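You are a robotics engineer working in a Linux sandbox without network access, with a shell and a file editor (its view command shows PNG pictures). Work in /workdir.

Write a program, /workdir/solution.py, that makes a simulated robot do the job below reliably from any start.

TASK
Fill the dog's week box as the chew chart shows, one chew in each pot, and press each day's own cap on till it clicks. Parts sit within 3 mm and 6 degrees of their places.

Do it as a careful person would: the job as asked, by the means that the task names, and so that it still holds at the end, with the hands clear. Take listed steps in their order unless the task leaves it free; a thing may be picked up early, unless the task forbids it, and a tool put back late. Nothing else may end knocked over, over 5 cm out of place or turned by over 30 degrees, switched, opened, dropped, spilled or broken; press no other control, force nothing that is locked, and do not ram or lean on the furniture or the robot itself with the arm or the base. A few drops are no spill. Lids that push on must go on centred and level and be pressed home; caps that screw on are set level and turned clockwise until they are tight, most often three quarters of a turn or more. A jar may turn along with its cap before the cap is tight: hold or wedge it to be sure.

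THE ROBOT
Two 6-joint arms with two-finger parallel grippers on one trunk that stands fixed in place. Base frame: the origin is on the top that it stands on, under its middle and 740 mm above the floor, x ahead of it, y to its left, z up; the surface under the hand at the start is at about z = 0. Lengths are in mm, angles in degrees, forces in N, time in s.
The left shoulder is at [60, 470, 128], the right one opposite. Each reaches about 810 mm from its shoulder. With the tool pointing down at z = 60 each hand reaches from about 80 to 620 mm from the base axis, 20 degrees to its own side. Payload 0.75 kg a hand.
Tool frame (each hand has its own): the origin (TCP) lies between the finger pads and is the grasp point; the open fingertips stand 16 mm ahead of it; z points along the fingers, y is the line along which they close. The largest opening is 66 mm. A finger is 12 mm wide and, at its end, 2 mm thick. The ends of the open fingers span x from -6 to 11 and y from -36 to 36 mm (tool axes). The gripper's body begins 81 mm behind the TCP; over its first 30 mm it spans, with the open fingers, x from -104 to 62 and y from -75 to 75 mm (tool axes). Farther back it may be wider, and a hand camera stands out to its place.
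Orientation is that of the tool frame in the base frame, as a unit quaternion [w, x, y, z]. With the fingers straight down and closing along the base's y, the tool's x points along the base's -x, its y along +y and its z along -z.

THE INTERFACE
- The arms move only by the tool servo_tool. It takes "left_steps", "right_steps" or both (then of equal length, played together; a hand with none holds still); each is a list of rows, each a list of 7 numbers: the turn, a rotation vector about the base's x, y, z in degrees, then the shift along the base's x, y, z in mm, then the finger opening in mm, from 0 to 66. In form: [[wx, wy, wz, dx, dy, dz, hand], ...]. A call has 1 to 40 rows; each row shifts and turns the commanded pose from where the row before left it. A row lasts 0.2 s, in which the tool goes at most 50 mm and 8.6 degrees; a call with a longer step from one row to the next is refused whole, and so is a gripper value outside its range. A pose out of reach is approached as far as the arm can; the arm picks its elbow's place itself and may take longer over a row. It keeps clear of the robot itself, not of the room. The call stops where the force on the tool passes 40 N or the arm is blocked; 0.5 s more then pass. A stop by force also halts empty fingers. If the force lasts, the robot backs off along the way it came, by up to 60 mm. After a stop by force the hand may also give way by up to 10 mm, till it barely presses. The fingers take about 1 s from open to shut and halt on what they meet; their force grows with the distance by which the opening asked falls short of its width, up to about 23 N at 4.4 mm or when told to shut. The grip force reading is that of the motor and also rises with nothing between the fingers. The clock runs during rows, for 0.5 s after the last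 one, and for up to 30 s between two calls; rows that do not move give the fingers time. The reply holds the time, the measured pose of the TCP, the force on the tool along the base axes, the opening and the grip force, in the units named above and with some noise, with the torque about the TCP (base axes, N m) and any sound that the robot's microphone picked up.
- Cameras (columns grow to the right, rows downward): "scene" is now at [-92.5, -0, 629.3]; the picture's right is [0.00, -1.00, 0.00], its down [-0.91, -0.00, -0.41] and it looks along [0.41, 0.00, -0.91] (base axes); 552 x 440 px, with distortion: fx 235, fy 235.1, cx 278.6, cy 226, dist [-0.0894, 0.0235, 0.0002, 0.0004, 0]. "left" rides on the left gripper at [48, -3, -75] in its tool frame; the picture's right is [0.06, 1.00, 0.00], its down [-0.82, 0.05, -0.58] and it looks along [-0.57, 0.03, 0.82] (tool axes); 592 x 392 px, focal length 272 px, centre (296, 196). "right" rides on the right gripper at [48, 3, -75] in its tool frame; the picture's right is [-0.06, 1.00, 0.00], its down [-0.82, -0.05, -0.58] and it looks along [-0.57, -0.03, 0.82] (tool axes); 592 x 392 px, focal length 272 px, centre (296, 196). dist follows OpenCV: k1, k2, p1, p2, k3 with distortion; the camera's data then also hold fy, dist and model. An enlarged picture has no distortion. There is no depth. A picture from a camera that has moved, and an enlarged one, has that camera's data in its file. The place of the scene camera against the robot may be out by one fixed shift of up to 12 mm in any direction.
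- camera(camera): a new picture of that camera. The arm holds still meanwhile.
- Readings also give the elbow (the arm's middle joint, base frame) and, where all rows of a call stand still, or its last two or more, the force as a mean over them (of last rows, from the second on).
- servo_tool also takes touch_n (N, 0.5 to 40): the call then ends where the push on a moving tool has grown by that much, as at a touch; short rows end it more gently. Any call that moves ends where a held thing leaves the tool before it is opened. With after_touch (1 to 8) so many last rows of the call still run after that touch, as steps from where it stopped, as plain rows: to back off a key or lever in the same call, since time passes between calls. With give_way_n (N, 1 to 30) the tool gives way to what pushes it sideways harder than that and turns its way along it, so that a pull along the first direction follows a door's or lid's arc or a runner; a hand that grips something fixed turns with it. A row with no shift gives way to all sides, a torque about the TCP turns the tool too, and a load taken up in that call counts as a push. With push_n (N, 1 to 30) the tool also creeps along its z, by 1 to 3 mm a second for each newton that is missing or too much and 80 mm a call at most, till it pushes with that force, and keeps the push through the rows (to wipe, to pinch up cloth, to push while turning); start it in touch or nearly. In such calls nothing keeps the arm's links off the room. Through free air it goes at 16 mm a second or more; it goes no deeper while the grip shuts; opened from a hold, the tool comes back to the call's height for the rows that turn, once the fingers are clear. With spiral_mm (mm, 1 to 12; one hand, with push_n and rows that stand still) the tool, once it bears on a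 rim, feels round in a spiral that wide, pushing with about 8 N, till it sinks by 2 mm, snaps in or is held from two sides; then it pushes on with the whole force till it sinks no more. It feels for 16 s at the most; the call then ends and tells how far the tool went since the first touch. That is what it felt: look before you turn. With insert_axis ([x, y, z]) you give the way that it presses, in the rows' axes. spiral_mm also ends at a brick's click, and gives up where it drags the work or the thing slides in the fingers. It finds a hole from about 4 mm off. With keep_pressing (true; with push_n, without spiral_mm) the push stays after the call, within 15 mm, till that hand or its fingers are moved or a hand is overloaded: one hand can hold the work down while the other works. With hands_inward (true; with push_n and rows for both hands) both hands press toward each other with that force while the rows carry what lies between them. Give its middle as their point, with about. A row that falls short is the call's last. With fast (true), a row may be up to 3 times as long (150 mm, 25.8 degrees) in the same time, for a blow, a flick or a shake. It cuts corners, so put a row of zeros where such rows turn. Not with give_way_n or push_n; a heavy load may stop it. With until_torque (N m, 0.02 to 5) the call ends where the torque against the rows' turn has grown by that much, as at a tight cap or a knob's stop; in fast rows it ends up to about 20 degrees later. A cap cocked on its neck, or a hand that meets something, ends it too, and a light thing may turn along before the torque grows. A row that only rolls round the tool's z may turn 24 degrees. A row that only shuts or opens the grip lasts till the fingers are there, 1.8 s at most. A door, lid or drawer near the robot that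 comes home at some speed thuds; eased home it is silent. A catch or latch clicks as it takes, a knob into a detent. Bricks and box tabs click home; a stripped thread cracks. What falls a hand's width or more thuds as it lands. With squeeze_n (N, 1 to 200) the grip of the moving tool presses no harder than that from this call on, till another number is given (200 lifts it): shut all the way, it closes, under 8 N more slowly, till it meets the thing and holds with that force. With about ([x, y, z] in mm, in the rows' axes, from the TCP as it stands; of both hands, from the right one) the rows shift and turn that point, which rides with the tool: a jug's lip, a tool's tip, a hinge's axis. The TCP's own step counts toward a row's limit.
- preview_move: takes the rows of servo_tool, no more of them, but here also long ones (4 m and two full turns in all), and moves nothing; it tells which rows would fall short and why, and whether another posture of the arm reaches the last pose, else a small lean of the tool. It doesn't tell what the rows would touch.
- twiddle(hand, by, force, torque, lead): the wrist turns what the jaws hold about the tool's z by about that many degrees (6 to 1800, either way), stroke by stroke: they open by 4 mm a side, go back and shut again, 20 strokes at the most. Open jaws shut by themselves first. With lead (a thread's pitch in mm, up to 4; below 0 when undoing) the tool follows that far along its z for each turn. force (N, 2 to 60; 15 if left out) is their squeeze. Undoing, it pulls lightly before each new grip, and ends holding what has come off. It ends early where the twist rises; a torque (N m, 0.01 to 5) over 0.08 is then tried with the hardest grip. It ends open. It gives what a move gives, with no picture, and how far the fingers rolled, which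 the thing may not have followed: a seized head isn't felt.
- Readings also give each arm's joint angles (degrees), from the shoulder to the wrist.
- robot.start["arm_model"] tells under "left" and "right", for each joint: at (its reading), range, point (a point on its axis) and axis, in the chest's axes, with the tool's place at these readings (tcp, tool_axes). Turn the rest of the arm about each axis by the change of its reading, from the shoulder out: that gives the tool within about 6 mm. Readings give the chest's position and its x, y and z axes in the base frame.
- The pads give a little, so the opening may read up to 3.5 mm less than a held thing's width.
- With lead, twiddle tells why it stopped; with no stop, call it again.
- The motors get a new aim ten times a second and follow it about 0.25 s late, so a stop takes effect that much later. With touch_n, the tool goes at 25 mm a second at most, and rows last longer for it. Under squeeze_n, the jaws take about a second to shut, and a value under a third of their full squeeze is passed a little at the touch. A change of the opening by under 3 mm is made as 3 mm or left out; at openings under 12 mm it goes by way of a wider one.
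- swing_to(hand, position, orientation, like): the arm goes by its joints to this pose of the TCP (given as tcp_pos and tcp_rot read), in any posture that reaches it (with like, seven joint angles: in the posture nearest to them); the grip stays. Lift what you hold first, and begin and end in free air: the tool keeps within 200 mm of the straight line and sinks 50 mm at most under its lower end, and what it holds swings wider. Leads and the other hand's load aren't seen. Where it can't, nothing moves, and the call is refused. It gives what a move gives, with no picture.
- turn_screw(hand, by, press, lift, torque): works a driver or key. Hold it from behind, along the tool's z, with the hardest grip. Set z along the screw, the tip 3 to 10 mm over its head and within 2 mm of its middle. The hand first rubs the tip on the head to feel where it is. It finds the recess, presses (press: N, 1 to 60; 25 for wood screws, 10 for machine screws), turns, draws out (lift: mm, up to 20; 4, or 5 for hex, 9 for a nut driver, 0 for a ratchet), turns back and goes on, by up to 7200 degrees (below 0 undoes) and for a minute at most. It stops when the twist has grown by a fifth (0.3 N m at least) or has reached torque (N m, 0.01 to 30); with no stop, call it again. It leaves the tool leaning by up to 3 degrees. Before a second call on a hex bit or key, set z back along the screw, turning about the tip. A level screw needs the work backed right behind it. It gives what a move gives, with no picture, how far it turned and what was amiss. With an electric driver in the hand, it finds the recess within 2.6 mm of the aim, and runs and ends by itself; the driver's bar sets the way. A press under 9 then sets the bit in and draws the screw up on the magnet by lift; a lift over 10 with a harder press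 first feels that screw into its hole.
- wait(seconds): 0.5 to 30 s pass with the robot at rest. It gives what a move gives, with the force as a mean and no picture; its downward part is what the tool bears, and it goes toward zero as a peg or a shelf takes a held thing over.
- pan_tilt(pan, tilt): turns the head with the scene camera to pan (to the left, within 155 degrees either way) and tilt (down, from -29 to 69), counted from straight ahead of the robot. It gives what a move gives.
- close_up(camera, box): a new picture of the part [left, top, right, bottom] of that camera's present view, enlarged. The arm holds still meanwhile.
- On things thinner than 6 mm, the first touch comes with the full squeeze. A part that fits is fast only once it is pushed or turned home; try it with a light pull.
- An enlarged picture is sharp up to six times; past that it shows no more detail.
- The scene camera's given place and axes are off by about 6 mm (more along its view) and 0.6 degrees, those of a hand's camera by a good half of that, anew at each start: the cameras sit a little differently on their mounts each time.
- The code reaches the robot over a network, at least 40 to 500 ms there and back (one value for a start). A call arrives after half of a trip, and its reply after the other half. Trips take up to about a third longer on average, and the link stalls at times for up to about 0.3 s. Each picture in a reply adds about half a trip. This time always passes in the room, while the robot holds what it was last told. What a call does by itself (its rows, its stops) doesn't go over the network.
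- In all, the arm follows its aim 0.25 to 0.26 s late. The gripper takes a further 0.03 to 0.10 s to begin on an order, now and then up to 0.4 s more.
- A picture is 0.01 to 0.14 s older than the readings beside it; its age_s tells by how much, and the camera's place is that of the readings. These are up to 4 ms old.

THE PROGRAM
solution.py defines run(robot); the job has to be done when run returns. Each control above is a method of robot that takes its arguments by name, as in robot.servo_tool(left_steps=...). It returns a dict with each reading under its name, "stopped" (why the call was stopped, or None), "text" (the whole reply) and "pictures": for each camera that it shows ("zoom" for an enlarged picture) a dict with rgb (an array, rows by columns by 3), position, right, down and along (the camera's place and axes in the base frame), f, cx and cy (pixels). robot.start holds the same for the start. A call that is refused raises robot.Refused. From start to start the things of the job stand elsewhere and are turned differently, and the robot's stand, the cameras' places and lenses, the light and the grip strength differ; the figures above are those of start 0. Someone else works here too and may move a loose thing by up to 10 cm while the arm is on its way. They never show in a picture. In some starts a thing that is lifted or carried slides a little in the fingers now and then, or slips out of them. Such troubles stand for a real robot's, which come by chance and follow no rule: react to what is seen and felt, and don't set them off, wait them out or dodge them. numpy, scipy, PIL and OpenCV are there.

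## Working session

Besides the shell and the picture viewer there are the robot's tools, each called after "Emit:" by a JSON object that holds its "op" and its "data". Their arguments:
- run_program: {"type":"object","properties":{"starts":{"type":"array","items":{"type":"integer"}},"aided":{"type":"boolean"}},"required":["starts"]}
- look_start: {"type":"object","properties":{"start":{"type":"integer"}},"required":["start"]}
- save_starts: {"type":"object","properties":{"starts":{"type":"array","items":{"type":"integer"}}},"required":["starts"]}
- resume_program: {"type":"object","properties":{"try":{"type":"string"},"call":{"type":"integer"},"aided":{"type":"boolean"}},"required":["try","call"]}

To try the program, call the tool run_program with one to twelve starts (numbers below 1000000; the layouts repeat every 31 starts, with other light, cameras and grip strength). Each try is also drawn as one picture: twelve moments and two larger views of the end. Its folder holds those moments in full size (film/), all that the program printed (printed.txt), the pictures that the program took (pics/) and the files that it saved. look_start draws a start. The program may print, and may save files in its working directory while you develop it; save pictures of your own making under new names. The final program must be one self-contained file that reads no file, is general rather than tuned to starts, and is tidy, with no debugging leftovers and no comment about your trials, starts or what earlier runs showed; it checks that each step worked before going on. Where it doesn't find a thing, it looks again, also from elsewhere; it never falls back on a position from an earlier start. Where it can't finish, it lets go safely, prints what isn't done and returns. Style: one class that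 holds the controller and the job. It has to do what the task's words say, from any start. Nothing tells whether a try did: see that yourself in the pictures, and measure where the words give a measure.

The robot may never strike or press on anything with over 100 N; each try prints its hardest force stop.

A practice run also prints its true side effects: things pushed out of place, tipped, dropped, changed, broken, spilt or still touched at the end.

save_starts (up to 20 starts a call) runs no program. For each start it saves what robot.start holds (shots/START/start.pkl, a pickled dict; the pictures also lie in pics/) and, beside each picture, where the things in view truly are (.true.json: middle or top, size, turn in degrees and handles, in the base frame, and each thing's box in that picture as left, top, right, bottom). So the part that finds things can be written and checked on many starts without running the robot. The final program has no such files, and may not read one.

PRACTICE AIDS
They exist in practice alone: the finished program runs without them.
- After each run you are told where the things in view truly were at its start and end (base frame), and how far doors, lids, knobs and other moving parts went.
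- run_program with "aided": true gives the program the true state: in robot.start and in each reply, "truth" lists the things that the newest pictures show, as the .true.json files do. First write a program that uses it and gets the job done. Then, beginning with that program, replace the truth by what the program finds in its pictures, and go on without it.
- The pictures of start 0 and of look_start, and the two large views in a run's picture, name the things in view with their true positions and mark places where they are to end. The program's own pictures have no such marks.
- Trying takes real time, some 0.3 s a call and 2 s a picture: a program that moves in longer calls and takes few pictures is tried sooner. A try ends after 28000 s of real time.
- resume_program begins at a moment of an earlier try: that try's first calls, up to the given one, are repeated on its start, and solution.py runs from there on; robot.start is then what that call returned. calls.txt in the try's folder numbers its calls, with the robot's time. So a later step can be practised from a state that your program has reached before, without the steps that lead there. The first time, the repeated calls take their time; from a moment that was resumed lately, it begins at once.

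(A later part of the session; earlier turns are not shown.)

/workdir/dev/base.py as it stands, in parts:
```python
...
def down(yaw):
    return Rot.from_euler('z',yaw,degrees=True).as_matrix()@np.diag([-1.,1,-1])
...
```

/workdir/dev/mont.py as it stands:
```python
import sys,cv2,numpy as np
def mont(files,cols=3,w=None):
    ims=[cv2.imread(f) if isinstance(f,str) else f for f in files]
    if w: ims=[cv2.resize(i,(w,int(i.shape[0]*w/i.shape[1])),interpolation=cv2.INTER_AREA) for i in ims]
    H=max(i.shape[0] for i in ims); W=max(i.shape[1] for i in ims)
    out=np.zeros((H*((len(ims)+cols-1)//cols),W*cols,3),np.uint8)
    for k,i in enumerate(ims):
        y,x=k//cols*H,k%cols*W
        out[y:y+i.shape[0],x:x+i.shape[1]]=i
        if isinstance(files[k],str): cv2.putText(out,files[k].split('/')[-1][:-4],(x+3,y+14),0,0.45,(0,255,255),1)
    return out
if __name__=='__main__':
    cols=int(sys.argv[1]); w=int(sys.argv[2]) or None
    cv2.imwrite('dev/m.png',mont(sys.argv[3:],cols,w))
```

Emit:
{"op": "run_program", "data": {"starts": [0]}}

```text
start 0: the program ran to its end; ended at 33 s after 60 calls; force stops 0; side effects: none; picture: runs/005_start0/film.png
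truly, at the start (base frame, mm): week box middle [163.0, -16.0, 18.0], turned -87.0 degrees; flea chew middle [300.0, 313.0, 12.0], turned -120.0 degrees; joint chew middle [318.0, 270.0, 12.0], turned -95.0 degrees; skin chew middle [326.0, 361.0, 12.0], turned -70.0 degrees; joint chew middle [345.0, 319.0, 12.0], turned -45.0 degrees; joint chew middle [340.0, 233.0, 12.0], turned -20.0 degrees; skin chew middle [271.0, 266.0, 12.0], turned 5.0 degrees; joint chew middle [390.0, 319.0, 12.0], turned 30.0 degrees; sunday cap middle [477.0, -459.0, 8.0], turned -14.0 degrees; monday cap middle [301.0, -234.0, 8.0], turned 150.0 degrees; tuesday cap middle [378.0, -472.0, 8.0], turned 163.0 degrees; wednesday cap middle [426.0, -227.0, 8.0], turned -75.0 degrees; thursday cap middle [271.0, -73.0, 8.0], turned 32.0 degrees; friday cap middle [154.0, -282.0, 8.0], turned -75.0 degrees; saturday cap middle [341.0, -341.0, 8.0], turned -69.0 degrees; chew dish middle [331.0, 295.0, 6.0], turned -120.0 degrees
truly, at the end (base frame, mm): week box middle [163.0, -16.0, 18.0], turned -87.0 degrees; flea chew middle [300.0, 313.0, 12.0], turned -120.0 degrees; joint chew middle [318.0, 270.0, 12.0], turned -95.0 degrees; skin chew middle [326.0, 361.0, 12.0], turned -70.0 degrees; joint chew middle [345.0, 319.0, 12.0], turned -45.0 degrees; joint chew middle [340.0, 233.0, 12.0], turned -20.0 degrees; skin chew middle [271.0, 266.0, 12.0], turned 5.0 degrees; joint chew middle [390.0, 319.0, 12.0], turned 30.0 degrees; sunday cap middle [477.0, -459.0, 8.0], turned -14.0 degrees; monday cap middle [301.0, -234.0, 8.0], turned 150.0 degrees; tuesday cap middle [378.0, -472.0, 8.0], turned 163.0 degrees; wednesday cap middle [426.0, -227.0, 8.0], turned -75.0 degrees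; thursday cap middle [271.0, -73.0, 8.0], turned 32.0 degrees; friday cap middle [154.0, -282.0, 8.0], turned -75.0 degrees; saturday cap middle [341.0, -341.0, 8.0], turned -69.0 degrees; chew dish middle [331.0, 295.0, 6.0], turned -120.0 degrees
7, -558, 22] {'stopped': None, 'text': "right hand would fall short: row 2 (row 2: the arm would meet the robot's body; short by 69.0 mm and 0.0 degrees; no clear posture reaches the last pose from here)", 'right hand would fall short': "row 2 (row 2: the arm would meet the robot's body; short by 69.0 mm and 0.0 degrees; no clear posture reaches the last pose from here)"}
90
[167, -558, 22] {'stopped': None, 'text': "right hand would fall short: row 2 (row 2: the arm would meet the robot's body; short by 69.0 mm and 0.0 degrees; no clear posture reaches the last pose from here)", 'right hand would fall short': "row 2 (row 2: the arm would meet the robot's body; short by 69.0 mm and 0.0 degrees; no clear posture reaches the last pose from here)"}
  goto [330 420 230]
 left t 2.6 [334.3 417.4 230.4] [-0.23  0.11  0.23] F [9.1, -2.2, 3.6] w 66.0 0.0 None []
  goto [ 185 -150  160]
 right t 5.9 [ 186.  -148.9  159.8] [ 0.38  2.69 92.17] F [5.6, 12.2, 2.3] w 66.0 0.0 None []
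  goto [ 185 -150   80]
 right t 7.4 [ 184.1 -150.    92.1] [ 1.16 -2.31 93.63] F [0.6, 2.1, 5.2] w 66.0 0.0 None []
  goto [185 -40  80]
 right t 9.0 [184.2 -45.9  72.9] [-0.64  0.9  93.24] F [-3.0, -12.9, -1.9] w 66.0 0.0 None []
  goto [185 -40 130]
 right t 10.2 [184.  -38.4 111.8] [-1.28  2.31 92.66] F [0.3, -0.9, -6.7] w 66.0 0.0 None []
  goto [ 140 -150  130]
 right t 12.4 [ 140.3 -145.1  144.3] [-1.17 -2.22 40.38] F [3.3, 10.7, 0.2] w 66.0 0.0 None []
  goto [ 260 -120  130]
 right t 14.8 [ 257.8 -126.1  134.4] [ 1.41  0.51 92.75] F [-6.4, -9.9, -3.3] w 66.0 0.1 None []
  goto [ 260 -120   90]
 right t 17.8 [ 263.4 -117.5   94.6] [  1.19  -0.17 169.67] F [0.3, -1.7, 2.5] w 66.0 0.0 None []
  goto [ 260 -120  150]
 right t 20.8 [ 259.5 -121.5  131.4] [-0.9   2.57 93.79] F [0.6, 1.2, -6.5] w 66.0 0.0 None []
  goto [ 300 -150  150]
 right t 24.1 [ 298.  -146.9  151. ] [-3.55 -0.57  0.11] F [0.6, 1.5, -6.1] w 66.0 0.1 None []
 right t 25.1 [ 298.2 -146.9  151.4] [-3.55 -0.57  0.11] F [0.0, 0.6, -5.2] w 66.0 0.0 None []
 right t 26.5 [ 298.5 -147.   151.9] [-3.44 -0.69 -0.11] F [1.0, 1.6, -4.3] w 49.9 0.0 None []
 right t 28.1 [ 298.7 -146.8  152.4] [-3.32 -0.69 -0.11] F [1.6, 1.9, -5.0] w 40.1 0.0 None []
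 right t 29.5 [ 299.  -146.5  152.9] [-3.32 -0.8  -0.11] F [2.2, 4.7, -3.1] w 30.0 0.1 None []
 right t 30.9 [ 299.1 -146.4  153.3] [-3.21 -0.8  -0.23] F [2.9, 4.0, -2.2] w 19.9 0.2 None []
 right t 32.3 [ 299.5 -146.4  153.6] [-3.09 -0.92 -0.23] F [5.1, 8.8, 0.6] w 0.0 18.1 None []
```

```bash
cd /workdir; d=$(ls -d runs/* | tail -1); cut -c1-700 $d/printed.txt | head -40; ls $d/pics/*.png | xargs -n1 basename | tr '\n' ' '
```

```text
[330, 40, 50] {'stopped': None, 'text': 'right hand would fall short: row 1, 2 (row 1: the arm is stretched; short by 51.0 mm and 38.0 degrees; another posture of the arm reaches the last pose)', 'right hand would fall short': 'row 1, 2 (row 1: the arm is stretched; short by 51.0 mm and 38.0 degrees; another posture of the arm reaches the last pose)'}
[330, 80, 50] {'stopped': None, 'text': 'right hand would fall short: row 1, 2 (row 1: the arm is stretched; short by 93.0 mm and 52.0 degrees; no clear posture reaches the last pose from here; it does with the tool turned by [30.0, 0.0, -1.0] degrees about the base axes)', 'right hand would fall short': 'row 1, 2 (row 1: the arm is stretched; short by 93.0 mm and 52.0 degrees; no clear posture reaches the last pose from here; it does with the tool turned by [30.0, 0.0, -1.0] degrees about the base axes)'}
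-90
[77, -43, 22] {'stopped': None, 'text': 'right hand would fall short: row 1, 2 (row 1: joint 6 at its end (1 is at the shoulder); short by 7.0 mm and 2.0 degrees; no clear posture reaches the last pose from here)', 'right hand would fall short': 'row 1, 2 (row 1: joint 6 at its end (1 is at the shoulder); short by 7.0 mm and 2.0 degrees; no clear posture reaches the last pose from here)'}
-45
[77, -43, 22] {'stopped': None, 'text': 'every row is in reach', 'every row is in reach': ''}
0
[77, -43, 22] {'stopped': None, 'text': 'every row is in reach', 'every row is in reach': ''}
45
[77, -43, 22] {'stopped': None, 'text': "right hand would fall short: row 2 (row 2: the arm would meet the robot's body; short by 33.0 mm and 0.0 degrees; no clear posture reaches the last pose from here)", 'right hand would fall short': "row 2 (row 2: the arm would meet the robot's body; short by 33.0 mm and 0.0 degrees; no clear posture reaches the last pose from here)"}
90
[77, -43, 22] {'stopped': None, 'text': "right hand would fall short: row 2 (row 2: the arm would meet the robot's body; short by 25.0 mm and 0.0 degrees; no clear posture reaches the last pose from here; it does with the tool turned by [0.0, 30.0, 0.0] degrees about the base axes)", 'right hand would fall short': "row 2 (row 2: the arm would meet the robot's body; short by 25.0 mm and 0.0 degrees; no clear posture reaches the last pose from here; it does with the tool turned by [0.0, 30.0, 0.0] degrees about the base axes)"}
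135
[77, -43, 22] {'stopped': None, 'text': "right hand would fall short: row 2 (row 2: the arm would meet the robot's body; short by 37.0 mm and 0.0 degrees; no clear posture reaches the last pose from here; it does with the tool turned by [-15.0, 0.0, 0.0] degrees about the base axes)", 'right hand would fall short': "row 2 (row 2: the arm would meet the robot's body; short by 37.0 mm and 0.0 degrees; no clear posture reaches the last pose from here; it does with the tool turned by [-15.0, 0.0, 0.0] degrees about the base axes)"}
-90
[29, -336, 22] {'stopped': None, 'text': 'right hand would fall short: row 1, 2 (row 1: joint 6 at its end (1 is at the shoulder); short by 35.0 mm and 8.0 degrees; no clear posture reaches the last pose from here; it does with the tool turned by [-11.0, -11.0, 0.0] degrees about the base axes)', 'right hand would fall short': 'row 1, 2 (row 1: joint 6 at its end (1 is at the shoulder); short by 35.0 mm and 8.0 degrees; no clear posture reaches the last pose from here; it does with the tool turned by [-11.0, -11.0, 0.0] degrees about the base axes)'}
-45
[29, -336, 22] {'stopped': None, 'text': "right hand would fall short: row 2 (row 2: the arm would meet the robot's body; short by 61.0 mm and 0.0 degrees; no clear posture reaches the last pose from here; it does with the tool turned by [-30.0, 0.0, -1.0] degrees about the base axes)", 'right hand would fall short': "row 2 (row 2: the arm would meet the robot's body; short by 61.0 mm and 0.0 degrees; no clear posture reaches the last pose from here; it does with the tool turned by [-30.0, 0.0, -1.0] degrees about the base axes)"}
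0
[29, -336, 22] {'stopped': None, 'text': "right hand would fall short: row 2 (row 2: the arm would meet the robot's body; short by 75.0 mm and 0.0 degrees; no clear posture reaches the last pose from here)", 'right hand would fall short': "row 2 (row 2: the arm would meet the robot's body; short by 75.0 mm and 0.0 degrees; no clear posture reaches the last pose from here)"}
45
[29, -336, 22] {'stopped': None, 'text': "right hand would fall short: row 2 (row 2: the arm would meet the robot's body; short by 75.0 mm and 0.0 degrees; no clear posture reaches the last pose from here)", 'right hand would fall short': "row 2 (row 2: the arm would meet the robot's body; short by 75.0 mm and 0.0 degrees; no clear posture reaches the last pose from here)"}
90
[29, -336, 22] {'stopped': None, 'text': "right hand would fall short: row 2 (row 2: the arm would meet the robot's body; short by 7.0 mm and 0.0 degrees; no clear posture reaches the last pose from here; it does with the tool turned by [-11.0, -11.0, 0.0] degrees about the base axes)", 'right hand would fall short': "row 2 (row 2: the arm would meet the robot's body; short by 7.0 mm and 0.0 degrees; no clear posture reaches the last pose from here; it does with the tool turned by [-11.0, -11.0, 0.0] degrees about the base axes)"}
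135
[29, -336, 22] {'stopped': None, 'text': "right hand would fall short: row 2 (row 2: the arm would meet the robot's body; short by 71.0 mm and 0.0 degrees; no clear posture reaches the last pose from here)", 'right hand would fall short': "row 2 (row 2: the arm would meet the robot's body; short by 71.0 mm and 0.0 degrees; no clear posture reaches the last pose from here)"}
-90
[167, -558, 22] {'stopped': None, 'text': "right hand would fall short: row 2 (row 2: the arm would meet the robot's body; short by 70.0 mm and 0.0 degrees; no clear posture reaches the last pose from here)", 'right hand would fall short': "row 2 (row 2: the arm would meet the robot's body; short by 70.0 mm and 0.0 degrees; no clear posture reaches the last pose from here)"}
-45
[167, -558, 22] {'stopped': None, 'text': 'every row is in reach', 'every row is in reach': ''}
0
[167, -558, 22] {'stopped': None, 'text': "right hand would fall short: row 2 (row 2: the arm would meet the robot's body; short by 69.0 mm and 0.0 degrees; no clear posture reaches the last pose from here)", 'right hand would fall short': "row 2 (row 2: the arm would meet the robot's body; short by 69.0 mm and 0.0 degrees; no clear posture reaches the last pose from here)"}
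45
[167, -558, 22] {'stopped': None, 'text': "right hand would fall short: row 2 (row 2: the arm would meet the robot's body; short by 69.0 mm and 0.0 degrees; no clear posture reaches the last pose from here)", 'right hand would fall short': "row 2 (row 2: the arm would meet the robot's body; short by 69.0 mm and 0.0 degrees; no clear posture reaches the last pose from here)"}
90
[167, -558, 22] {'stopped': None, 'text': "right hand would fall short: row 2 (row 2: the arm would meet the robot's body; short by 69.0 mm and 0.0 degrees; no clear posture reaches the last pose from here)", 'right hand would fall short': "row 2 (row 2: the arm would meet the robot's body; short by 69.0 mm and 0.0 degrees; no clear posture reaches the last pose from here)"}
  goto [330 420 230]
 left t 2.6 [334.3 417.4 230.4] [-0.23  0.11  0.23] F [9.1, -2.2, 3.6] w 66.0 0.0 None []
  goto [ 185 -150  160]
 right t 5.9 [ 186.  -148.9  159.8] [ 0.38  2.69 92.17] F [5.6, 12.2, 2.3] w 66.0 0.0 None []
000_left.png 000_right.png 000_scene.png 023_right.png 024_zoom.png 025_zoom.png 027_right.png 028_zoom.png 029_zoom.png 031_right.png 032_zoom.png 033_zoom.png 037_right.png 038_zoom.png 042_right.png 043_zoom.png 048_right.png 049_zoom.png 051_right.png 052_zoom.png 054_right.png 055_zoom.png 058_right.png 059_zoom.png 061_right.png 062_zoom.png 064_right.png 065_zoom.png 
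```

```bash
cd /workdir; P=runs/005_start0/pics; python3 dev/mont.py 3 0 $P/023_right.png $P/028_zoom.png $P/038_zoom.png $P/043_zoom.png $P/049_zoom.png $P/052_zoom.png $P/061_right.png $P/062_zoom.png $P/065_zoom.png
```

```text
(no output)
```

View /workdir/dev/m.png

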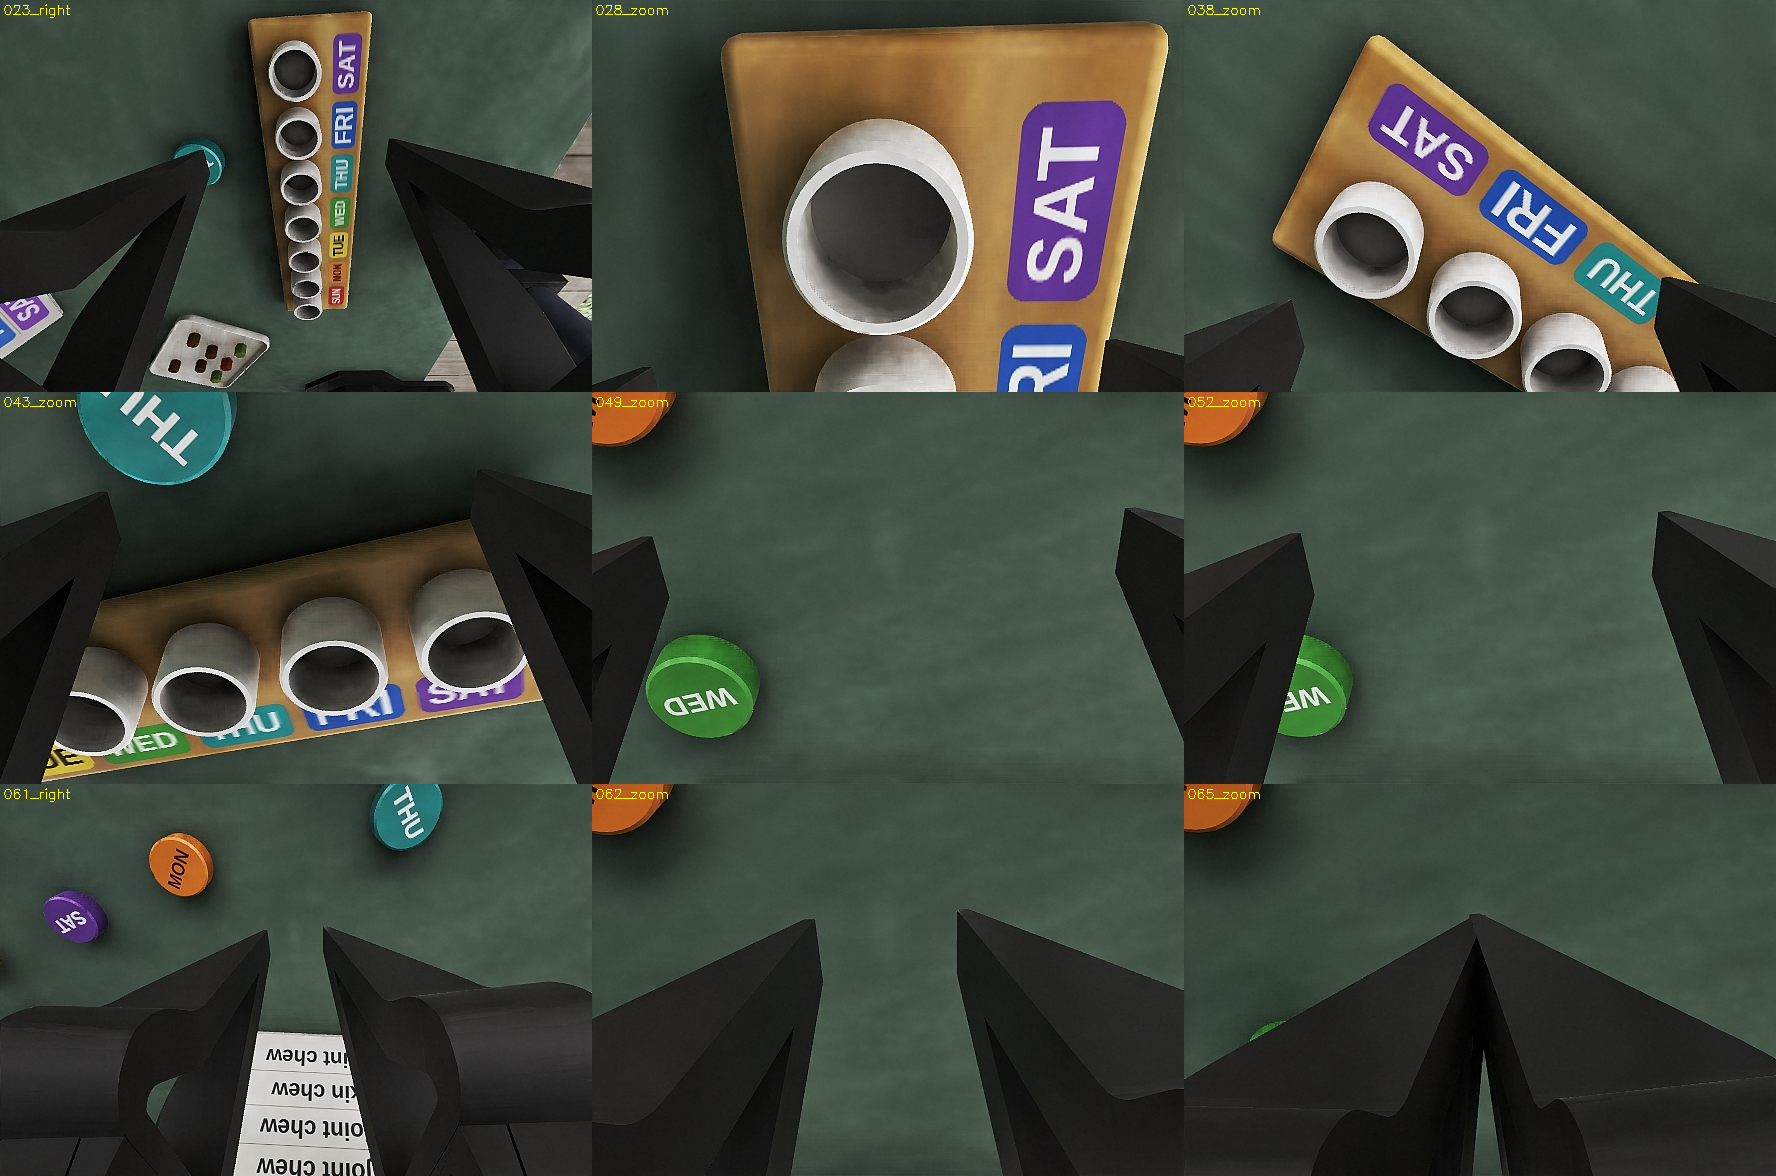

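```bash
cd /workdir; cat > dev/geo.py <<'E'
import pickle,numpy as np,cv2
from scipy.spatial.transform import Rotation as Rot
from scipy.optimize import least_squares
from scipy.ndimage import gaussian_filter1d
L=pickle.load(open('runs/005_start0/log.pkl','rb'))
P=[p for t,r in L for p in r.get('pictures',{}).values()]
groups=[[0,1,2],[3,4,5],[6,7,8],[9,10],[11,12]]
a=np.radians(-87);Rb=Rot.from_euler('z',a).as_matrix(); pb=np.array([163,-16,0.])
G=dict(pitch=46.,py=13.,ri=16.,ro=18.7,zb=10.,ly=-26.,lw=20.5,lh=10.,lr=5.,rw=19.)
def model(g):
    pts=[];tan=[];kind=[];idx=[]
    t=np.linspace(0,2*np.pi,36,endpoint=False);c,s=np.cos(t),np.sin(t);z=0*t
    for i in range(7):
        x=(i-3)*g['pitch']
        for k,r,h in((0,g['ri'],36),(1,g['rw'],g['zb']),(3,g['ro'],35.7)):
            pts.append(np.c_[x+r*c,g['py']+r*s,z+h]);tan.append(np.c_[c,s,z]);kind+=[k]*36;idx+=[i]*36
        u=np.linspace(-14,14,9);v=np.linspace(-4,4,4)
        for sg in(-1,1):
            pts.append(np.c_[x+u,0*u+g['ly']+sg*g['lh'],0*u+g['zb']]);tan.append(np.tile([0,sg,0],(9,1)));kind+=[2]*9;idx+=[i]*9
            pts.append(np.c_[0*v+x+sg*g['lw'],g['ly']+v,0*v+g['zb']]);tan.append(np.tile([sg,0,0],(4,1)));kind+=[2]*4;idx+=[i]*4
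    u=np.linspace(-160,160,40);v=np.linspace(-35,35,20)
    for sg in(-1,1):
        pts.append(np.c_[u,0*u+sg*42.2,0*u+g['zb']-1]);tan.append(np.tile([0,sg,0],(40,1)));kind+=[4]*40;idx+=[-1]*40
        pts.append(np.c_[0*v+sg*169.7,v,0*v+g['zb']-1]);tan.append(np.tile([sg,0,0],(20,1)));kind+=[4]*20;idx+=[-1]*20
    return np.vstack(pts),np.vstack(tan).astype(float),np.array(kind),np.array(idx)
def campose(p,x):
    R=np.c_[p['right'],p['down'],p['along']];u,_,v=np.linalg.svd(R);R=u@v
    R=Rb.T@R;c=Rb.T@(p['position']-pb)
    return Rot.from_rotvec(x[:3]).as_matrix()@R,c+x[3:]
def proj(p,x,X):
    R,c=campose(p,x);q=(X-c)@R
    return q[:,:2]/q[:,2:]*p['f']+[p['cx'],p['cy']]
def visible(c,X,N,kind,g):
    ok=np.ones(len(X),bool)
    for i in range(7):
        ctr=np.array([(i-3)*g['pitch'],g['py']])
        for h in np.linspace(g['zb']+1,36,8):
            t=(h-X[:,2])/(c[2]-X[:,2]);q=X[:,:2]+t[:,None]*(c[:2]-X[:,:2])
            ok&=~((t>0.004)&(np.linalg.norm(q-ctr,axis=1)<g['rw']+(kind!=1)*1.5-0.01))
    face=((c-X)[:,:2]*N[:,:2]).sum(1)
    ok&=~((kind==1)&(face<0)); ok&=~((kind==3)&(face>0)); ok&=~((kind==4)&(face>5))
    return ok
def search(p,x,g,Lp):
    X,N,kind,idx=model(g);R,c=campose(p,x)
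    uv=proj(p,x,X);T=np.cross([0,0,1],N);d=proj(p,x,X+T*.1)-uv;n=np.c_[d[:,1],-d[:,0]];n/=np.linalg.norm(n,axis=1)[:,None]
    n*=np.sign(((proj(p,x,X+N*.1)-uv)*n).sum(1))[:,None]
    H,W=p['rgb'].shape[:2]
    ok=visible(c,X,N,kind,g)&(uv[:,0]>3)&(uv[:,0]<W-3)&(uv[:,1]>3)&(uv[:,1]<H-3)
    s=np.arange(-Lp,Lp+.1,.5);Q=(uv[:,None]+s[None,:,None]*n[:,None]).astype(np.float32)
    C=cv2.remap(p['rgb'].astype(np.float32),Q[...,0],Q[...,1],cv2.INTER_LINEAR,borderMode=cv2.BORDER_REPLICATE)
    ok&=C.max(2).min(1)>38
    D=gaussian_filter1d(C,1.6,axis=1,order=1)
    S=np.where((kind==0)[:,None],D.sum(2),np.where(((kind==1)|(kind==3))[:,None],-D[...,2]*3,np.where((kind==4)[:,None],-D[...,0]*3,3*(D[...,0]-D[...,2]))))
    S[(kind==2)&(idx<3)]=0
    k=S[:,1:-1].argmax(1)+1;r=np.arange(len(k));a,b,cc=S[r,k-1],S[r,k],S[r,k+1]
    off=s[k]+.5*np.clip(.5*(a-cc)/(a-2*b+cc-1e-9),-1,1);ok&=b>8
    return np.flatnonzero(ok),(uv+off[:,None]*n)[ok],n[ok]
init={0:[(6,(295,71)),(5,(298,133)),(4,(300,186)),(0,(308,311)),(-6,(347,63)),(-5,(344,124)),(-4,(342,173))]}
xs=[]
X0=lambda g:model(g)[0]
def coarse(p):
    im=p['rgb'].astype(float);wh=(im.min(2)>170)*1.;wood=((im[...,0]-im[...,2]>40))*1.;lab=(im[...,2]-im[...,0]>30)*1.
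    wh,lab=[cv2.GaussianBlur(m,(0,0),3) for m in(wh,lab)]
    X,N,kind,idx=model(G);A=X[kind==3]-N[kind==3]*1.3;Bq=(X-N*2)[(kind==2)&(idx>3)]
    def sc(x):
        t=0
        for m,Y in((wh,A),(lab,Bq)):
            uv=proj(p,x,Y).astype(np.float32);t+=cv2.remap(m.astype(np.float32),uv[None,:,0],uv[None,:,1],1).sum()
        return t
    rng=np.random.default_rng(0);best=np.zeros(6);bs=sc(best)
    for sg in(1,1,.5,.3,.1):
        for _ in range(1500):
            x=best+sg*rng.normal(size=6)*[.02,.02,.02,5,5,3];v=sc(x)
            if v>bs:best,bs=x,v
    return best
for gr in groups:
    p=P[gr[0]];x=coarse(p)
    for Lp in(5,4,3,3):
        i,q,n=search(p,x,G,Lp);X=X0(G)[i]
        x=least_squares(lambda x:((proj(p,x,X)-q)*n).sum(1),x,loss='soft_l1').x
    xs.append(x);print(np.round(np.degrees(x[:3]),2),np.round(x[3:],1))
keys=[k for k in G if k!='lr']
for it,Lp in enumerate((5,4,3,2,2,1.5,1.5)):
    obs=[(j,P[k],*search(P[k],xs[j],G,Lp*P[k]['f']/272/(1 if k==gr[0] else 1.3))) for j,gr in enumerate(groups) for k in gr]
    def f(v):
        g=dict(G,**dict(zip(keys,v)));X=X0(g);xx=v[len(keys)+2:].reshape(-1,6)
        return np.concatenate([((proj(p,xx[j],X[i])-q+v[len(keys):len(keys)+2])*n).sum(1) for j,p,i,q,n in obs])
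    r=least_squares(f,np.r_[[G[k] for k in keys],0,0,np.ravel(xs)],loss='cauchy',f_scale=.5)
    G.update(zip(keys,r.x));xs=list(r.x[len(keys)+2:].reshape(-1,6));print({k:round(float(v),2) for k,v in G.items()},r.x[len(keys):len(keys)+2].round(2),np.median(abs(r.fun)))
for x in xs: print(np.round(np.degrees(x[:3]),2),np.round(x[3:],1))
ims=[]
for j,p,i,q,n in obs:
    im=p['rgb'][:,:,::-1].copy()
    for u in proj(p,xs[j],X0(G)[i]): cv2.circle(im,tuple(np.round(u*16).astype(int)),20,(255,0,255),-1,cv2.LINE_AA,4)
    ims.append(im)
from mont import mont
cv2.imwrite('dev/m.png',mont([ims[k] for k in (0,4,10,12)],2))
E
PYTHONPATH=dev python3 dev/geo.py
```

```text
Traceback (most recent call last):
  File "/workdir/dev/geo.py", line 1, in <module>
    import pickle,numpy as np,cv2
ModuleNotFoundError: No module named 'cv2'
```

View /workdir/dev/m.png

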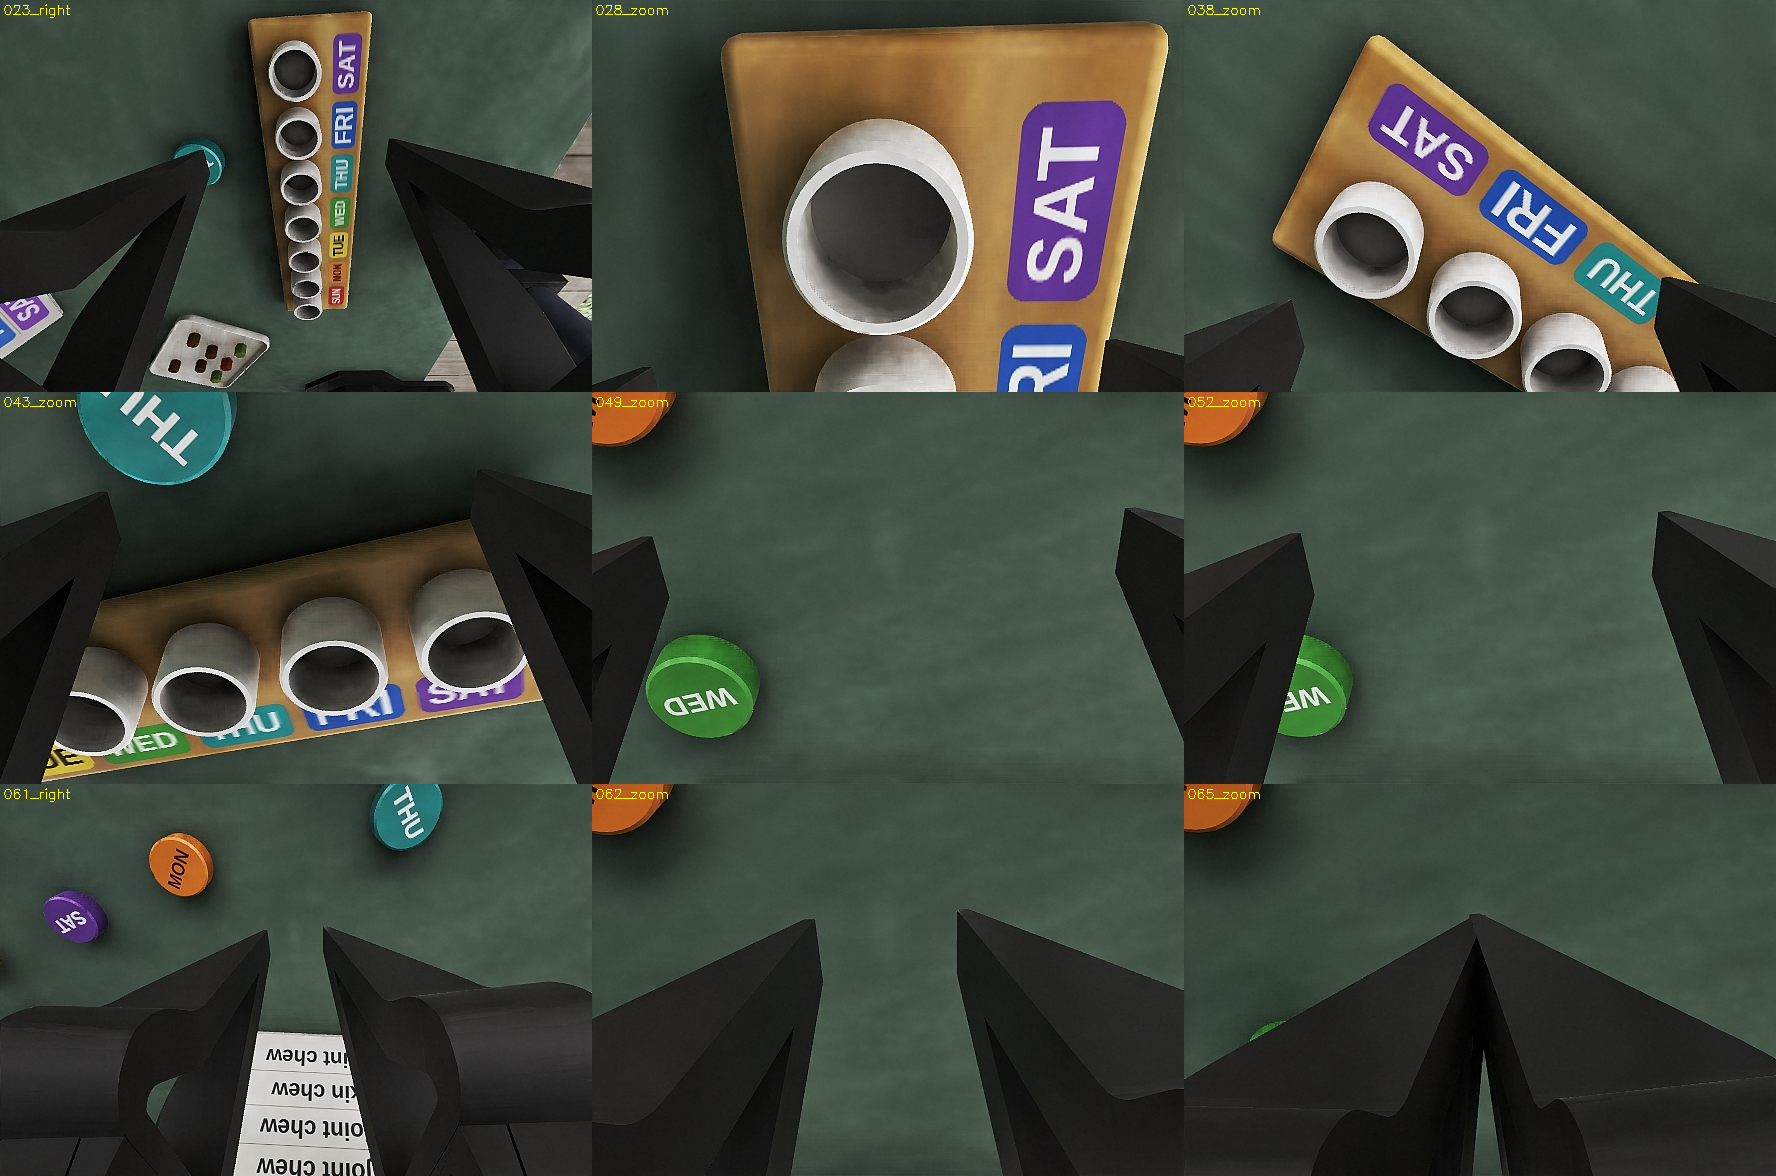

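```bash
cd /workdir; python3 dev/geo.py
```

```text
[2.41 0.26 0.88] [-6.4 -5.8  1.3]
[3.06 0.29 1.29] [-3.3 -6.9  2.4]
[3.42 0.18 1.47] [-3.5 -6.6  0.2]
[-0.58  0.69  1.31] [-6.7 -0.3 -1.5]
[5.15 0.4  1.85] [-7.2 -8.6  9.5]
{'pitch': 46.0, 'py': 11.4, 'ri': 14.88, 'ro': 17.67, 'zb': 14.29, 'ly': -26.68, 'lw': 20.11, 'lh': 10.08, 'lr': 5.0, 'rw': 17.96} [-0.34 -0.85] 0.362112007560479
{'pitch': 45.98, 'py': 11.32, 'ri': 14.9, 'ro': 17.67, 'zb': 14.42, 'ly': -26.73, 'lw': 20.11, 'lh': 10.07, 'lr': 5.0, 'rw': 18.02} [-0.29 -0.84] 0.33753825242994223
{'pitch': 45.98, 'py': 11.32, 'ri': 14.91, 'ro': 17.69, 'zb': 14.44, 'ly': -26.74, 'lw': 20.12, 'lh': 10.07, 'lr': 5.0, 'rw': 18.03} [-0.28 -0.83] 0.3361272751556847
{'pitch': 45.98, 'py': 11.31, 'ri': 14.91, 'ro': 17.69, 'zb': 14.51, 'ly': -26.75, 'lw': 20.1, 'lh': 10.07, 'lr': 5.0, 'rw': 18.04} [-0.2  -0.73] 0.3100967436623109
{'pitch': 45.97, 'py': 11.28, 'ri': 14.91, 'ro': 17.69, 'zb': 14.53, 'ly': -26.78, 'lw': 20.1, 'lh': 10.07, 'lr': 5.0, 'rw': 18.04} [-0.2  -0.74] 0.3112562704298891
{'pitch': 45.96, 'py': 11.24, 'ri': 14.91, 'ro': 17.71, 'zb': 14.58, 'ly': -26.79, 'lw': 20.09, 'lh': 10.06, 'lr': 5.0, 'rw': 18.04} [-0.03 -0.4 ] 0.2688120352354084
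{'pitch': 45.98, 'py': 11.29, 'ri': 14.92, 'ro': 17.73, 'zb': 14.59, 'ly': -26.75, 'lw': 20.1, 'lh': 10.06, 'lr': 5.0, 'rw': 18.05} [-0.1 -0.5] 0.28514928851886934
[1.32 1.23 1.01] [-3.9 -3.7 -4.2]
[1.35 1.34 1.2 ] [-3.1 -4.2 -4. ]
[1.14 1.3  1.2 ] [-3.  -3.6 -5. ]
[1.24 1.5  1.31] [-3.8 -6.2 -5.3]
[1.38 1.12 0.99] [-3.7 -2.9 -2.5]
```

View /workdir/dev/m.png

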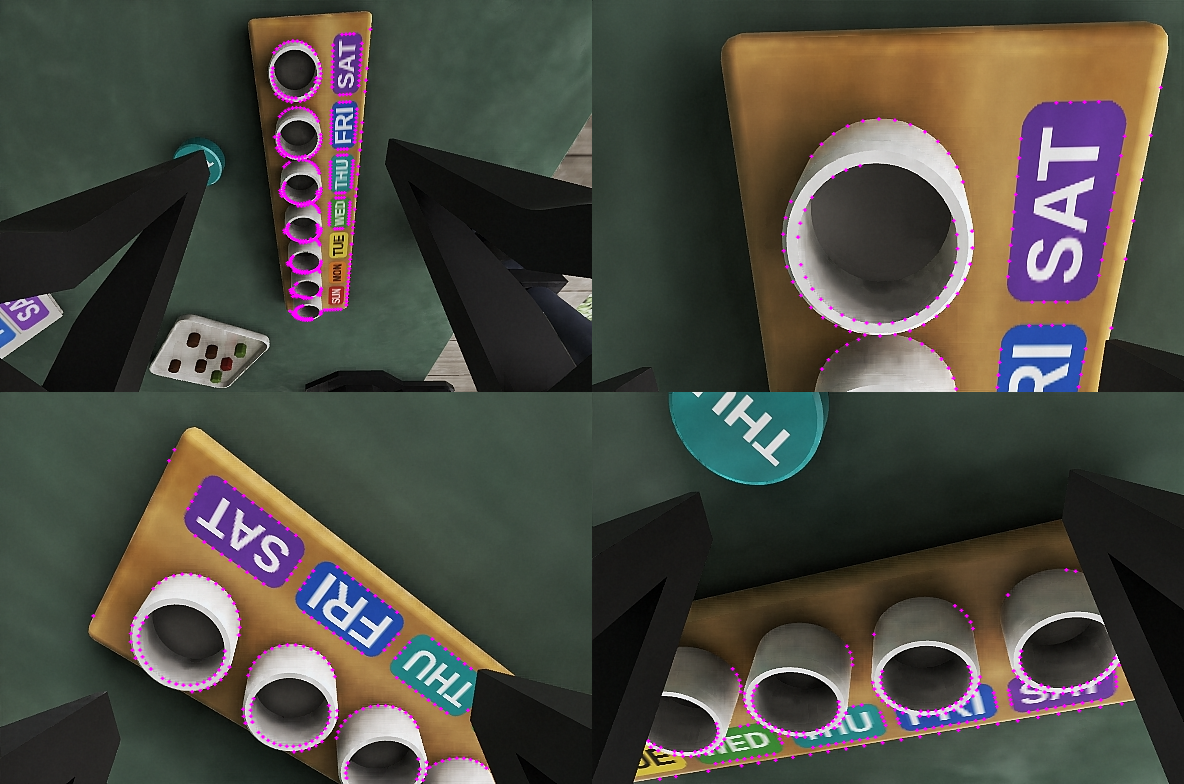

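```bash
cd /workdir; cat > dev/kin.py <<'E'
import numpy as np
from scipy.spatial.transform import Rotation as Rot
J6=[0,1,3,4,5,6]
def rv(w): return Rot.from_rotvec(w).as_matrix()
def lg(R): return Rot.from_matrix(R).as_rotvec()
class Kin:
    def __init__(s,start,h):
        m=start['arm_model'][h];c=np.array(start['chest position'])
        s.q0=np.radians(np.array(m['at'])[J6]);s.pt=np.array(m['point'])[J6]+c;s.ax=np.array(m['axis'])[J6];s.ax/=np.linalg.norm(s.ax,axis=1)[:,None]
        s.p=np.array(m['tcp'])+c;u,_,v=np.linalg.svd(np.array(m['tool_axes']).T);s.R=u@v;s.h=h
    def fk(s,q,full=False):
        R=np.eye(3);t=np.zeros(3);P=[];A=[]
        for j in range(6):
            P.append(R@s.pt[j]+t);A.append(R@s.ax[j])
            Rj=rv(s.ax[j]*(q[j]-s.q0[j]));t=t+R@(s.pt[j]-Rj@s.pt[j]);R=R@Rj
        p=R@s.p+t;P=np.array(P);A=np.array(A)
        J=np.vstack([np.cross(A,p-P).T,A.T])
        return (p,R@s.R,J,P,A) if full else (p,R@s.R,J)
    def ik(s,p,R,q):
        q=q.copy()
        for _ in range(30):
            p0,R0,J=s.fk(q);e=np.r_[p-p0,lg(R@R0.T)];d=np.linalg.solve(J,e);q+=d*min(1,.3/max(abs(d).max(),1e-9))
            if abs(d).max()<1e-7:break
        return q
    def read(s,r):
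        q=np.radians(np.array(r[s.h+'_joint angles'])[J6]);p,R,J=s.fk(q)
        qq=r[s.h+'_tcp_rot'];Rm=Rot.from_quat([*qq[1:],qq[0]]).as_matrix()
        e=np.r_[np.array(r[s.h+'_tcp_pos'])-p,lg(Rm@R.T)]
        W=np.r_[[1/.1]*3,[1/.0007]*3];A=np.vstack([J*W[:,None],np.eye(6)/.0006])
        return q+np.linalg.lstsq(A,np.r_[e*W,np.zeros(6)],rcond=None)[0]
E
cat dev/base.py dev/kin.py > solution.py; cat >> solution.py <<'E'
def run(robot):
    log=[]
    for h,tgt,yaw in (('right',[300,-100,130],80),('left',[280,300,110],-40)):
        K=Kin(robot.start,h);qc=K.read(robot.start)
        def go(q,tag,n=None,hold=0):
            nonlocal qc
            p0,R0,_=K.fk(qc);p1,R1,_=K.fk(q);dw=np.degrees(lg(R1@R0.T));dp=p1-p0
            n=n or int(max(1,np.ceil(np.linalg.norm(dp)/35),np.ceil(np.linalg.norm(dw)/7)))
            r=robot.servo_tool(**{h+'_steps':[[*map(float,dw/n),*map(float,dp/n),66]]*n+[[0]*6+[66]]*hold})
            qc=q.copy();log.append((h,tag,qc,K.read(r),r))
        q0=K.ik(np.array(tgt,float),down(yaw),qc);go(q0,'go')
        for j in range(6):
            st=np.radians([.3,.3,.3,.5,.5,.5][j])
            for k in [1,2,3,4,5,6,5,4,3,2,1,0,-1,-2,-3,-4,-3,-2,-1,0]:
                q=q0.copy();q[j]+=k*st;go(q,f'j{j}')
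        for k in range(4):
            r=robot.wait(seconds=[1,2,5,10][k]);log.append((h,'wait',qc,K.read(r),r))
        rng=np.random.default_rng(1)
        for k in range(40):
            p=np.array(tgt)+rng.uniform(-1,1,3)*[100,60,30];
            go(K.ik(p,down(yaw+rng.uniform(-20,20)),qc),'rand')
            go(qc,'hold')
        go(K.ik(np.array([300,-400 if h=='right' else 400,200.]),down(0),qc),'go')
    pickle.dump((robot.start,log),open('log.pkl','wb'))
E
```

```text
(no output)
```

Emit:
{"op": "run_program", "data": {"starts": [0]}}

```text
start 0: the program ran to its end; ended at 399 s after 412 calls; force stops 0; side effects: none; picture: runs/006_start0/film.png
truly, at the start (base frame, mm): week box middle [163.0, -16.0, 18.0], turned -87.0 degrees; flea chew middle [300.0, 313.0, 12.0], turned -120.0 degrees; joint chew middle [318.0, 270.0, 12.0], turned -95.0 degrees; skin chew middle [326.0, 361.0, 12.0], turned -70.0 degrees; joint chew middle [345.0, 319.0, 12.0], turned -45.0 degrees; joint chew middle [340.0, 233.0, 12.0], turned -20.0 degrees; skin chew middle [271.0, 266.0, 12.0], turned 5.0 degrees; joint chew middle [390.0, 319.0, 12.0], turned 30.0 degrees; sunday cap middle [477.0, -459.0, 8.0], turned -14.0 degrees; monday cap middle [301.0, -234.0, 8.0], turned 150.0 degrees; tuesday cap middle [378.0, -472.0, 8.0], turned 163.0 degrees; wednesday cap middle [426.0, -227.0, 8.0], turned -75.0 degrees; thursday cap middle [271.0, -73.0, 8.0], turned 32.0 degrees; friday cap middle [154.0, -282.0, 8.0], turned -75.0 degrees; saturday cap middle [341.0, -341.0, 8.0], turned -69.0 degrees; chew dish middle [331.0, 295.0, 6.0], turned -120.0 degrees
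truly, at the end (base frame, mm): week box middle [163.0, -16.0, 18.0], turned -87.0 degrees; flea chew middle [300.0, 313.0, 12.0], turned -120.0 degrees; joint chew middle [318.0, 270.0, 12.0], turned -95.0 degrees; skin chew middle [326.0, 361.0, 12.0], turned -70.0 degrees; joint chew middle [345.0, 319.0, 12.0], turned -45.0 degrees; joint chew middle [340.0, 233.0, 12.0], turned -20.0 degrees; skin chew middle [271.0, 266.0, 12.0], turned 5.0 degrees; joint chew middle [390.0, 319.0, 12.0], turned 30.0 degrees; sunday cap middle [477.0, -459.0, 8.0], turned -14.0 degrees; monday cap middle [301.0, -234.0, 8.0], turned 150.0 degrees; tuesday cap middle [378.0, -472.0, 8.0], turned 163.0 degrees; wednesday cap middle [426.0, -227.0, 8.0], turned -75.0 degrees; thursday cap middle [271.0, -73.0, 8.0], turned 32.0 degrees; friday cap middle [154.0, -282.0, 8.0], turned -75.0 degrees; saturday cap middle [341.0, -341.0, 8.0], turned -69.0 degrees; chew dish middle [331.0, 295.0, 6.0], turned -120.0 degrees
```

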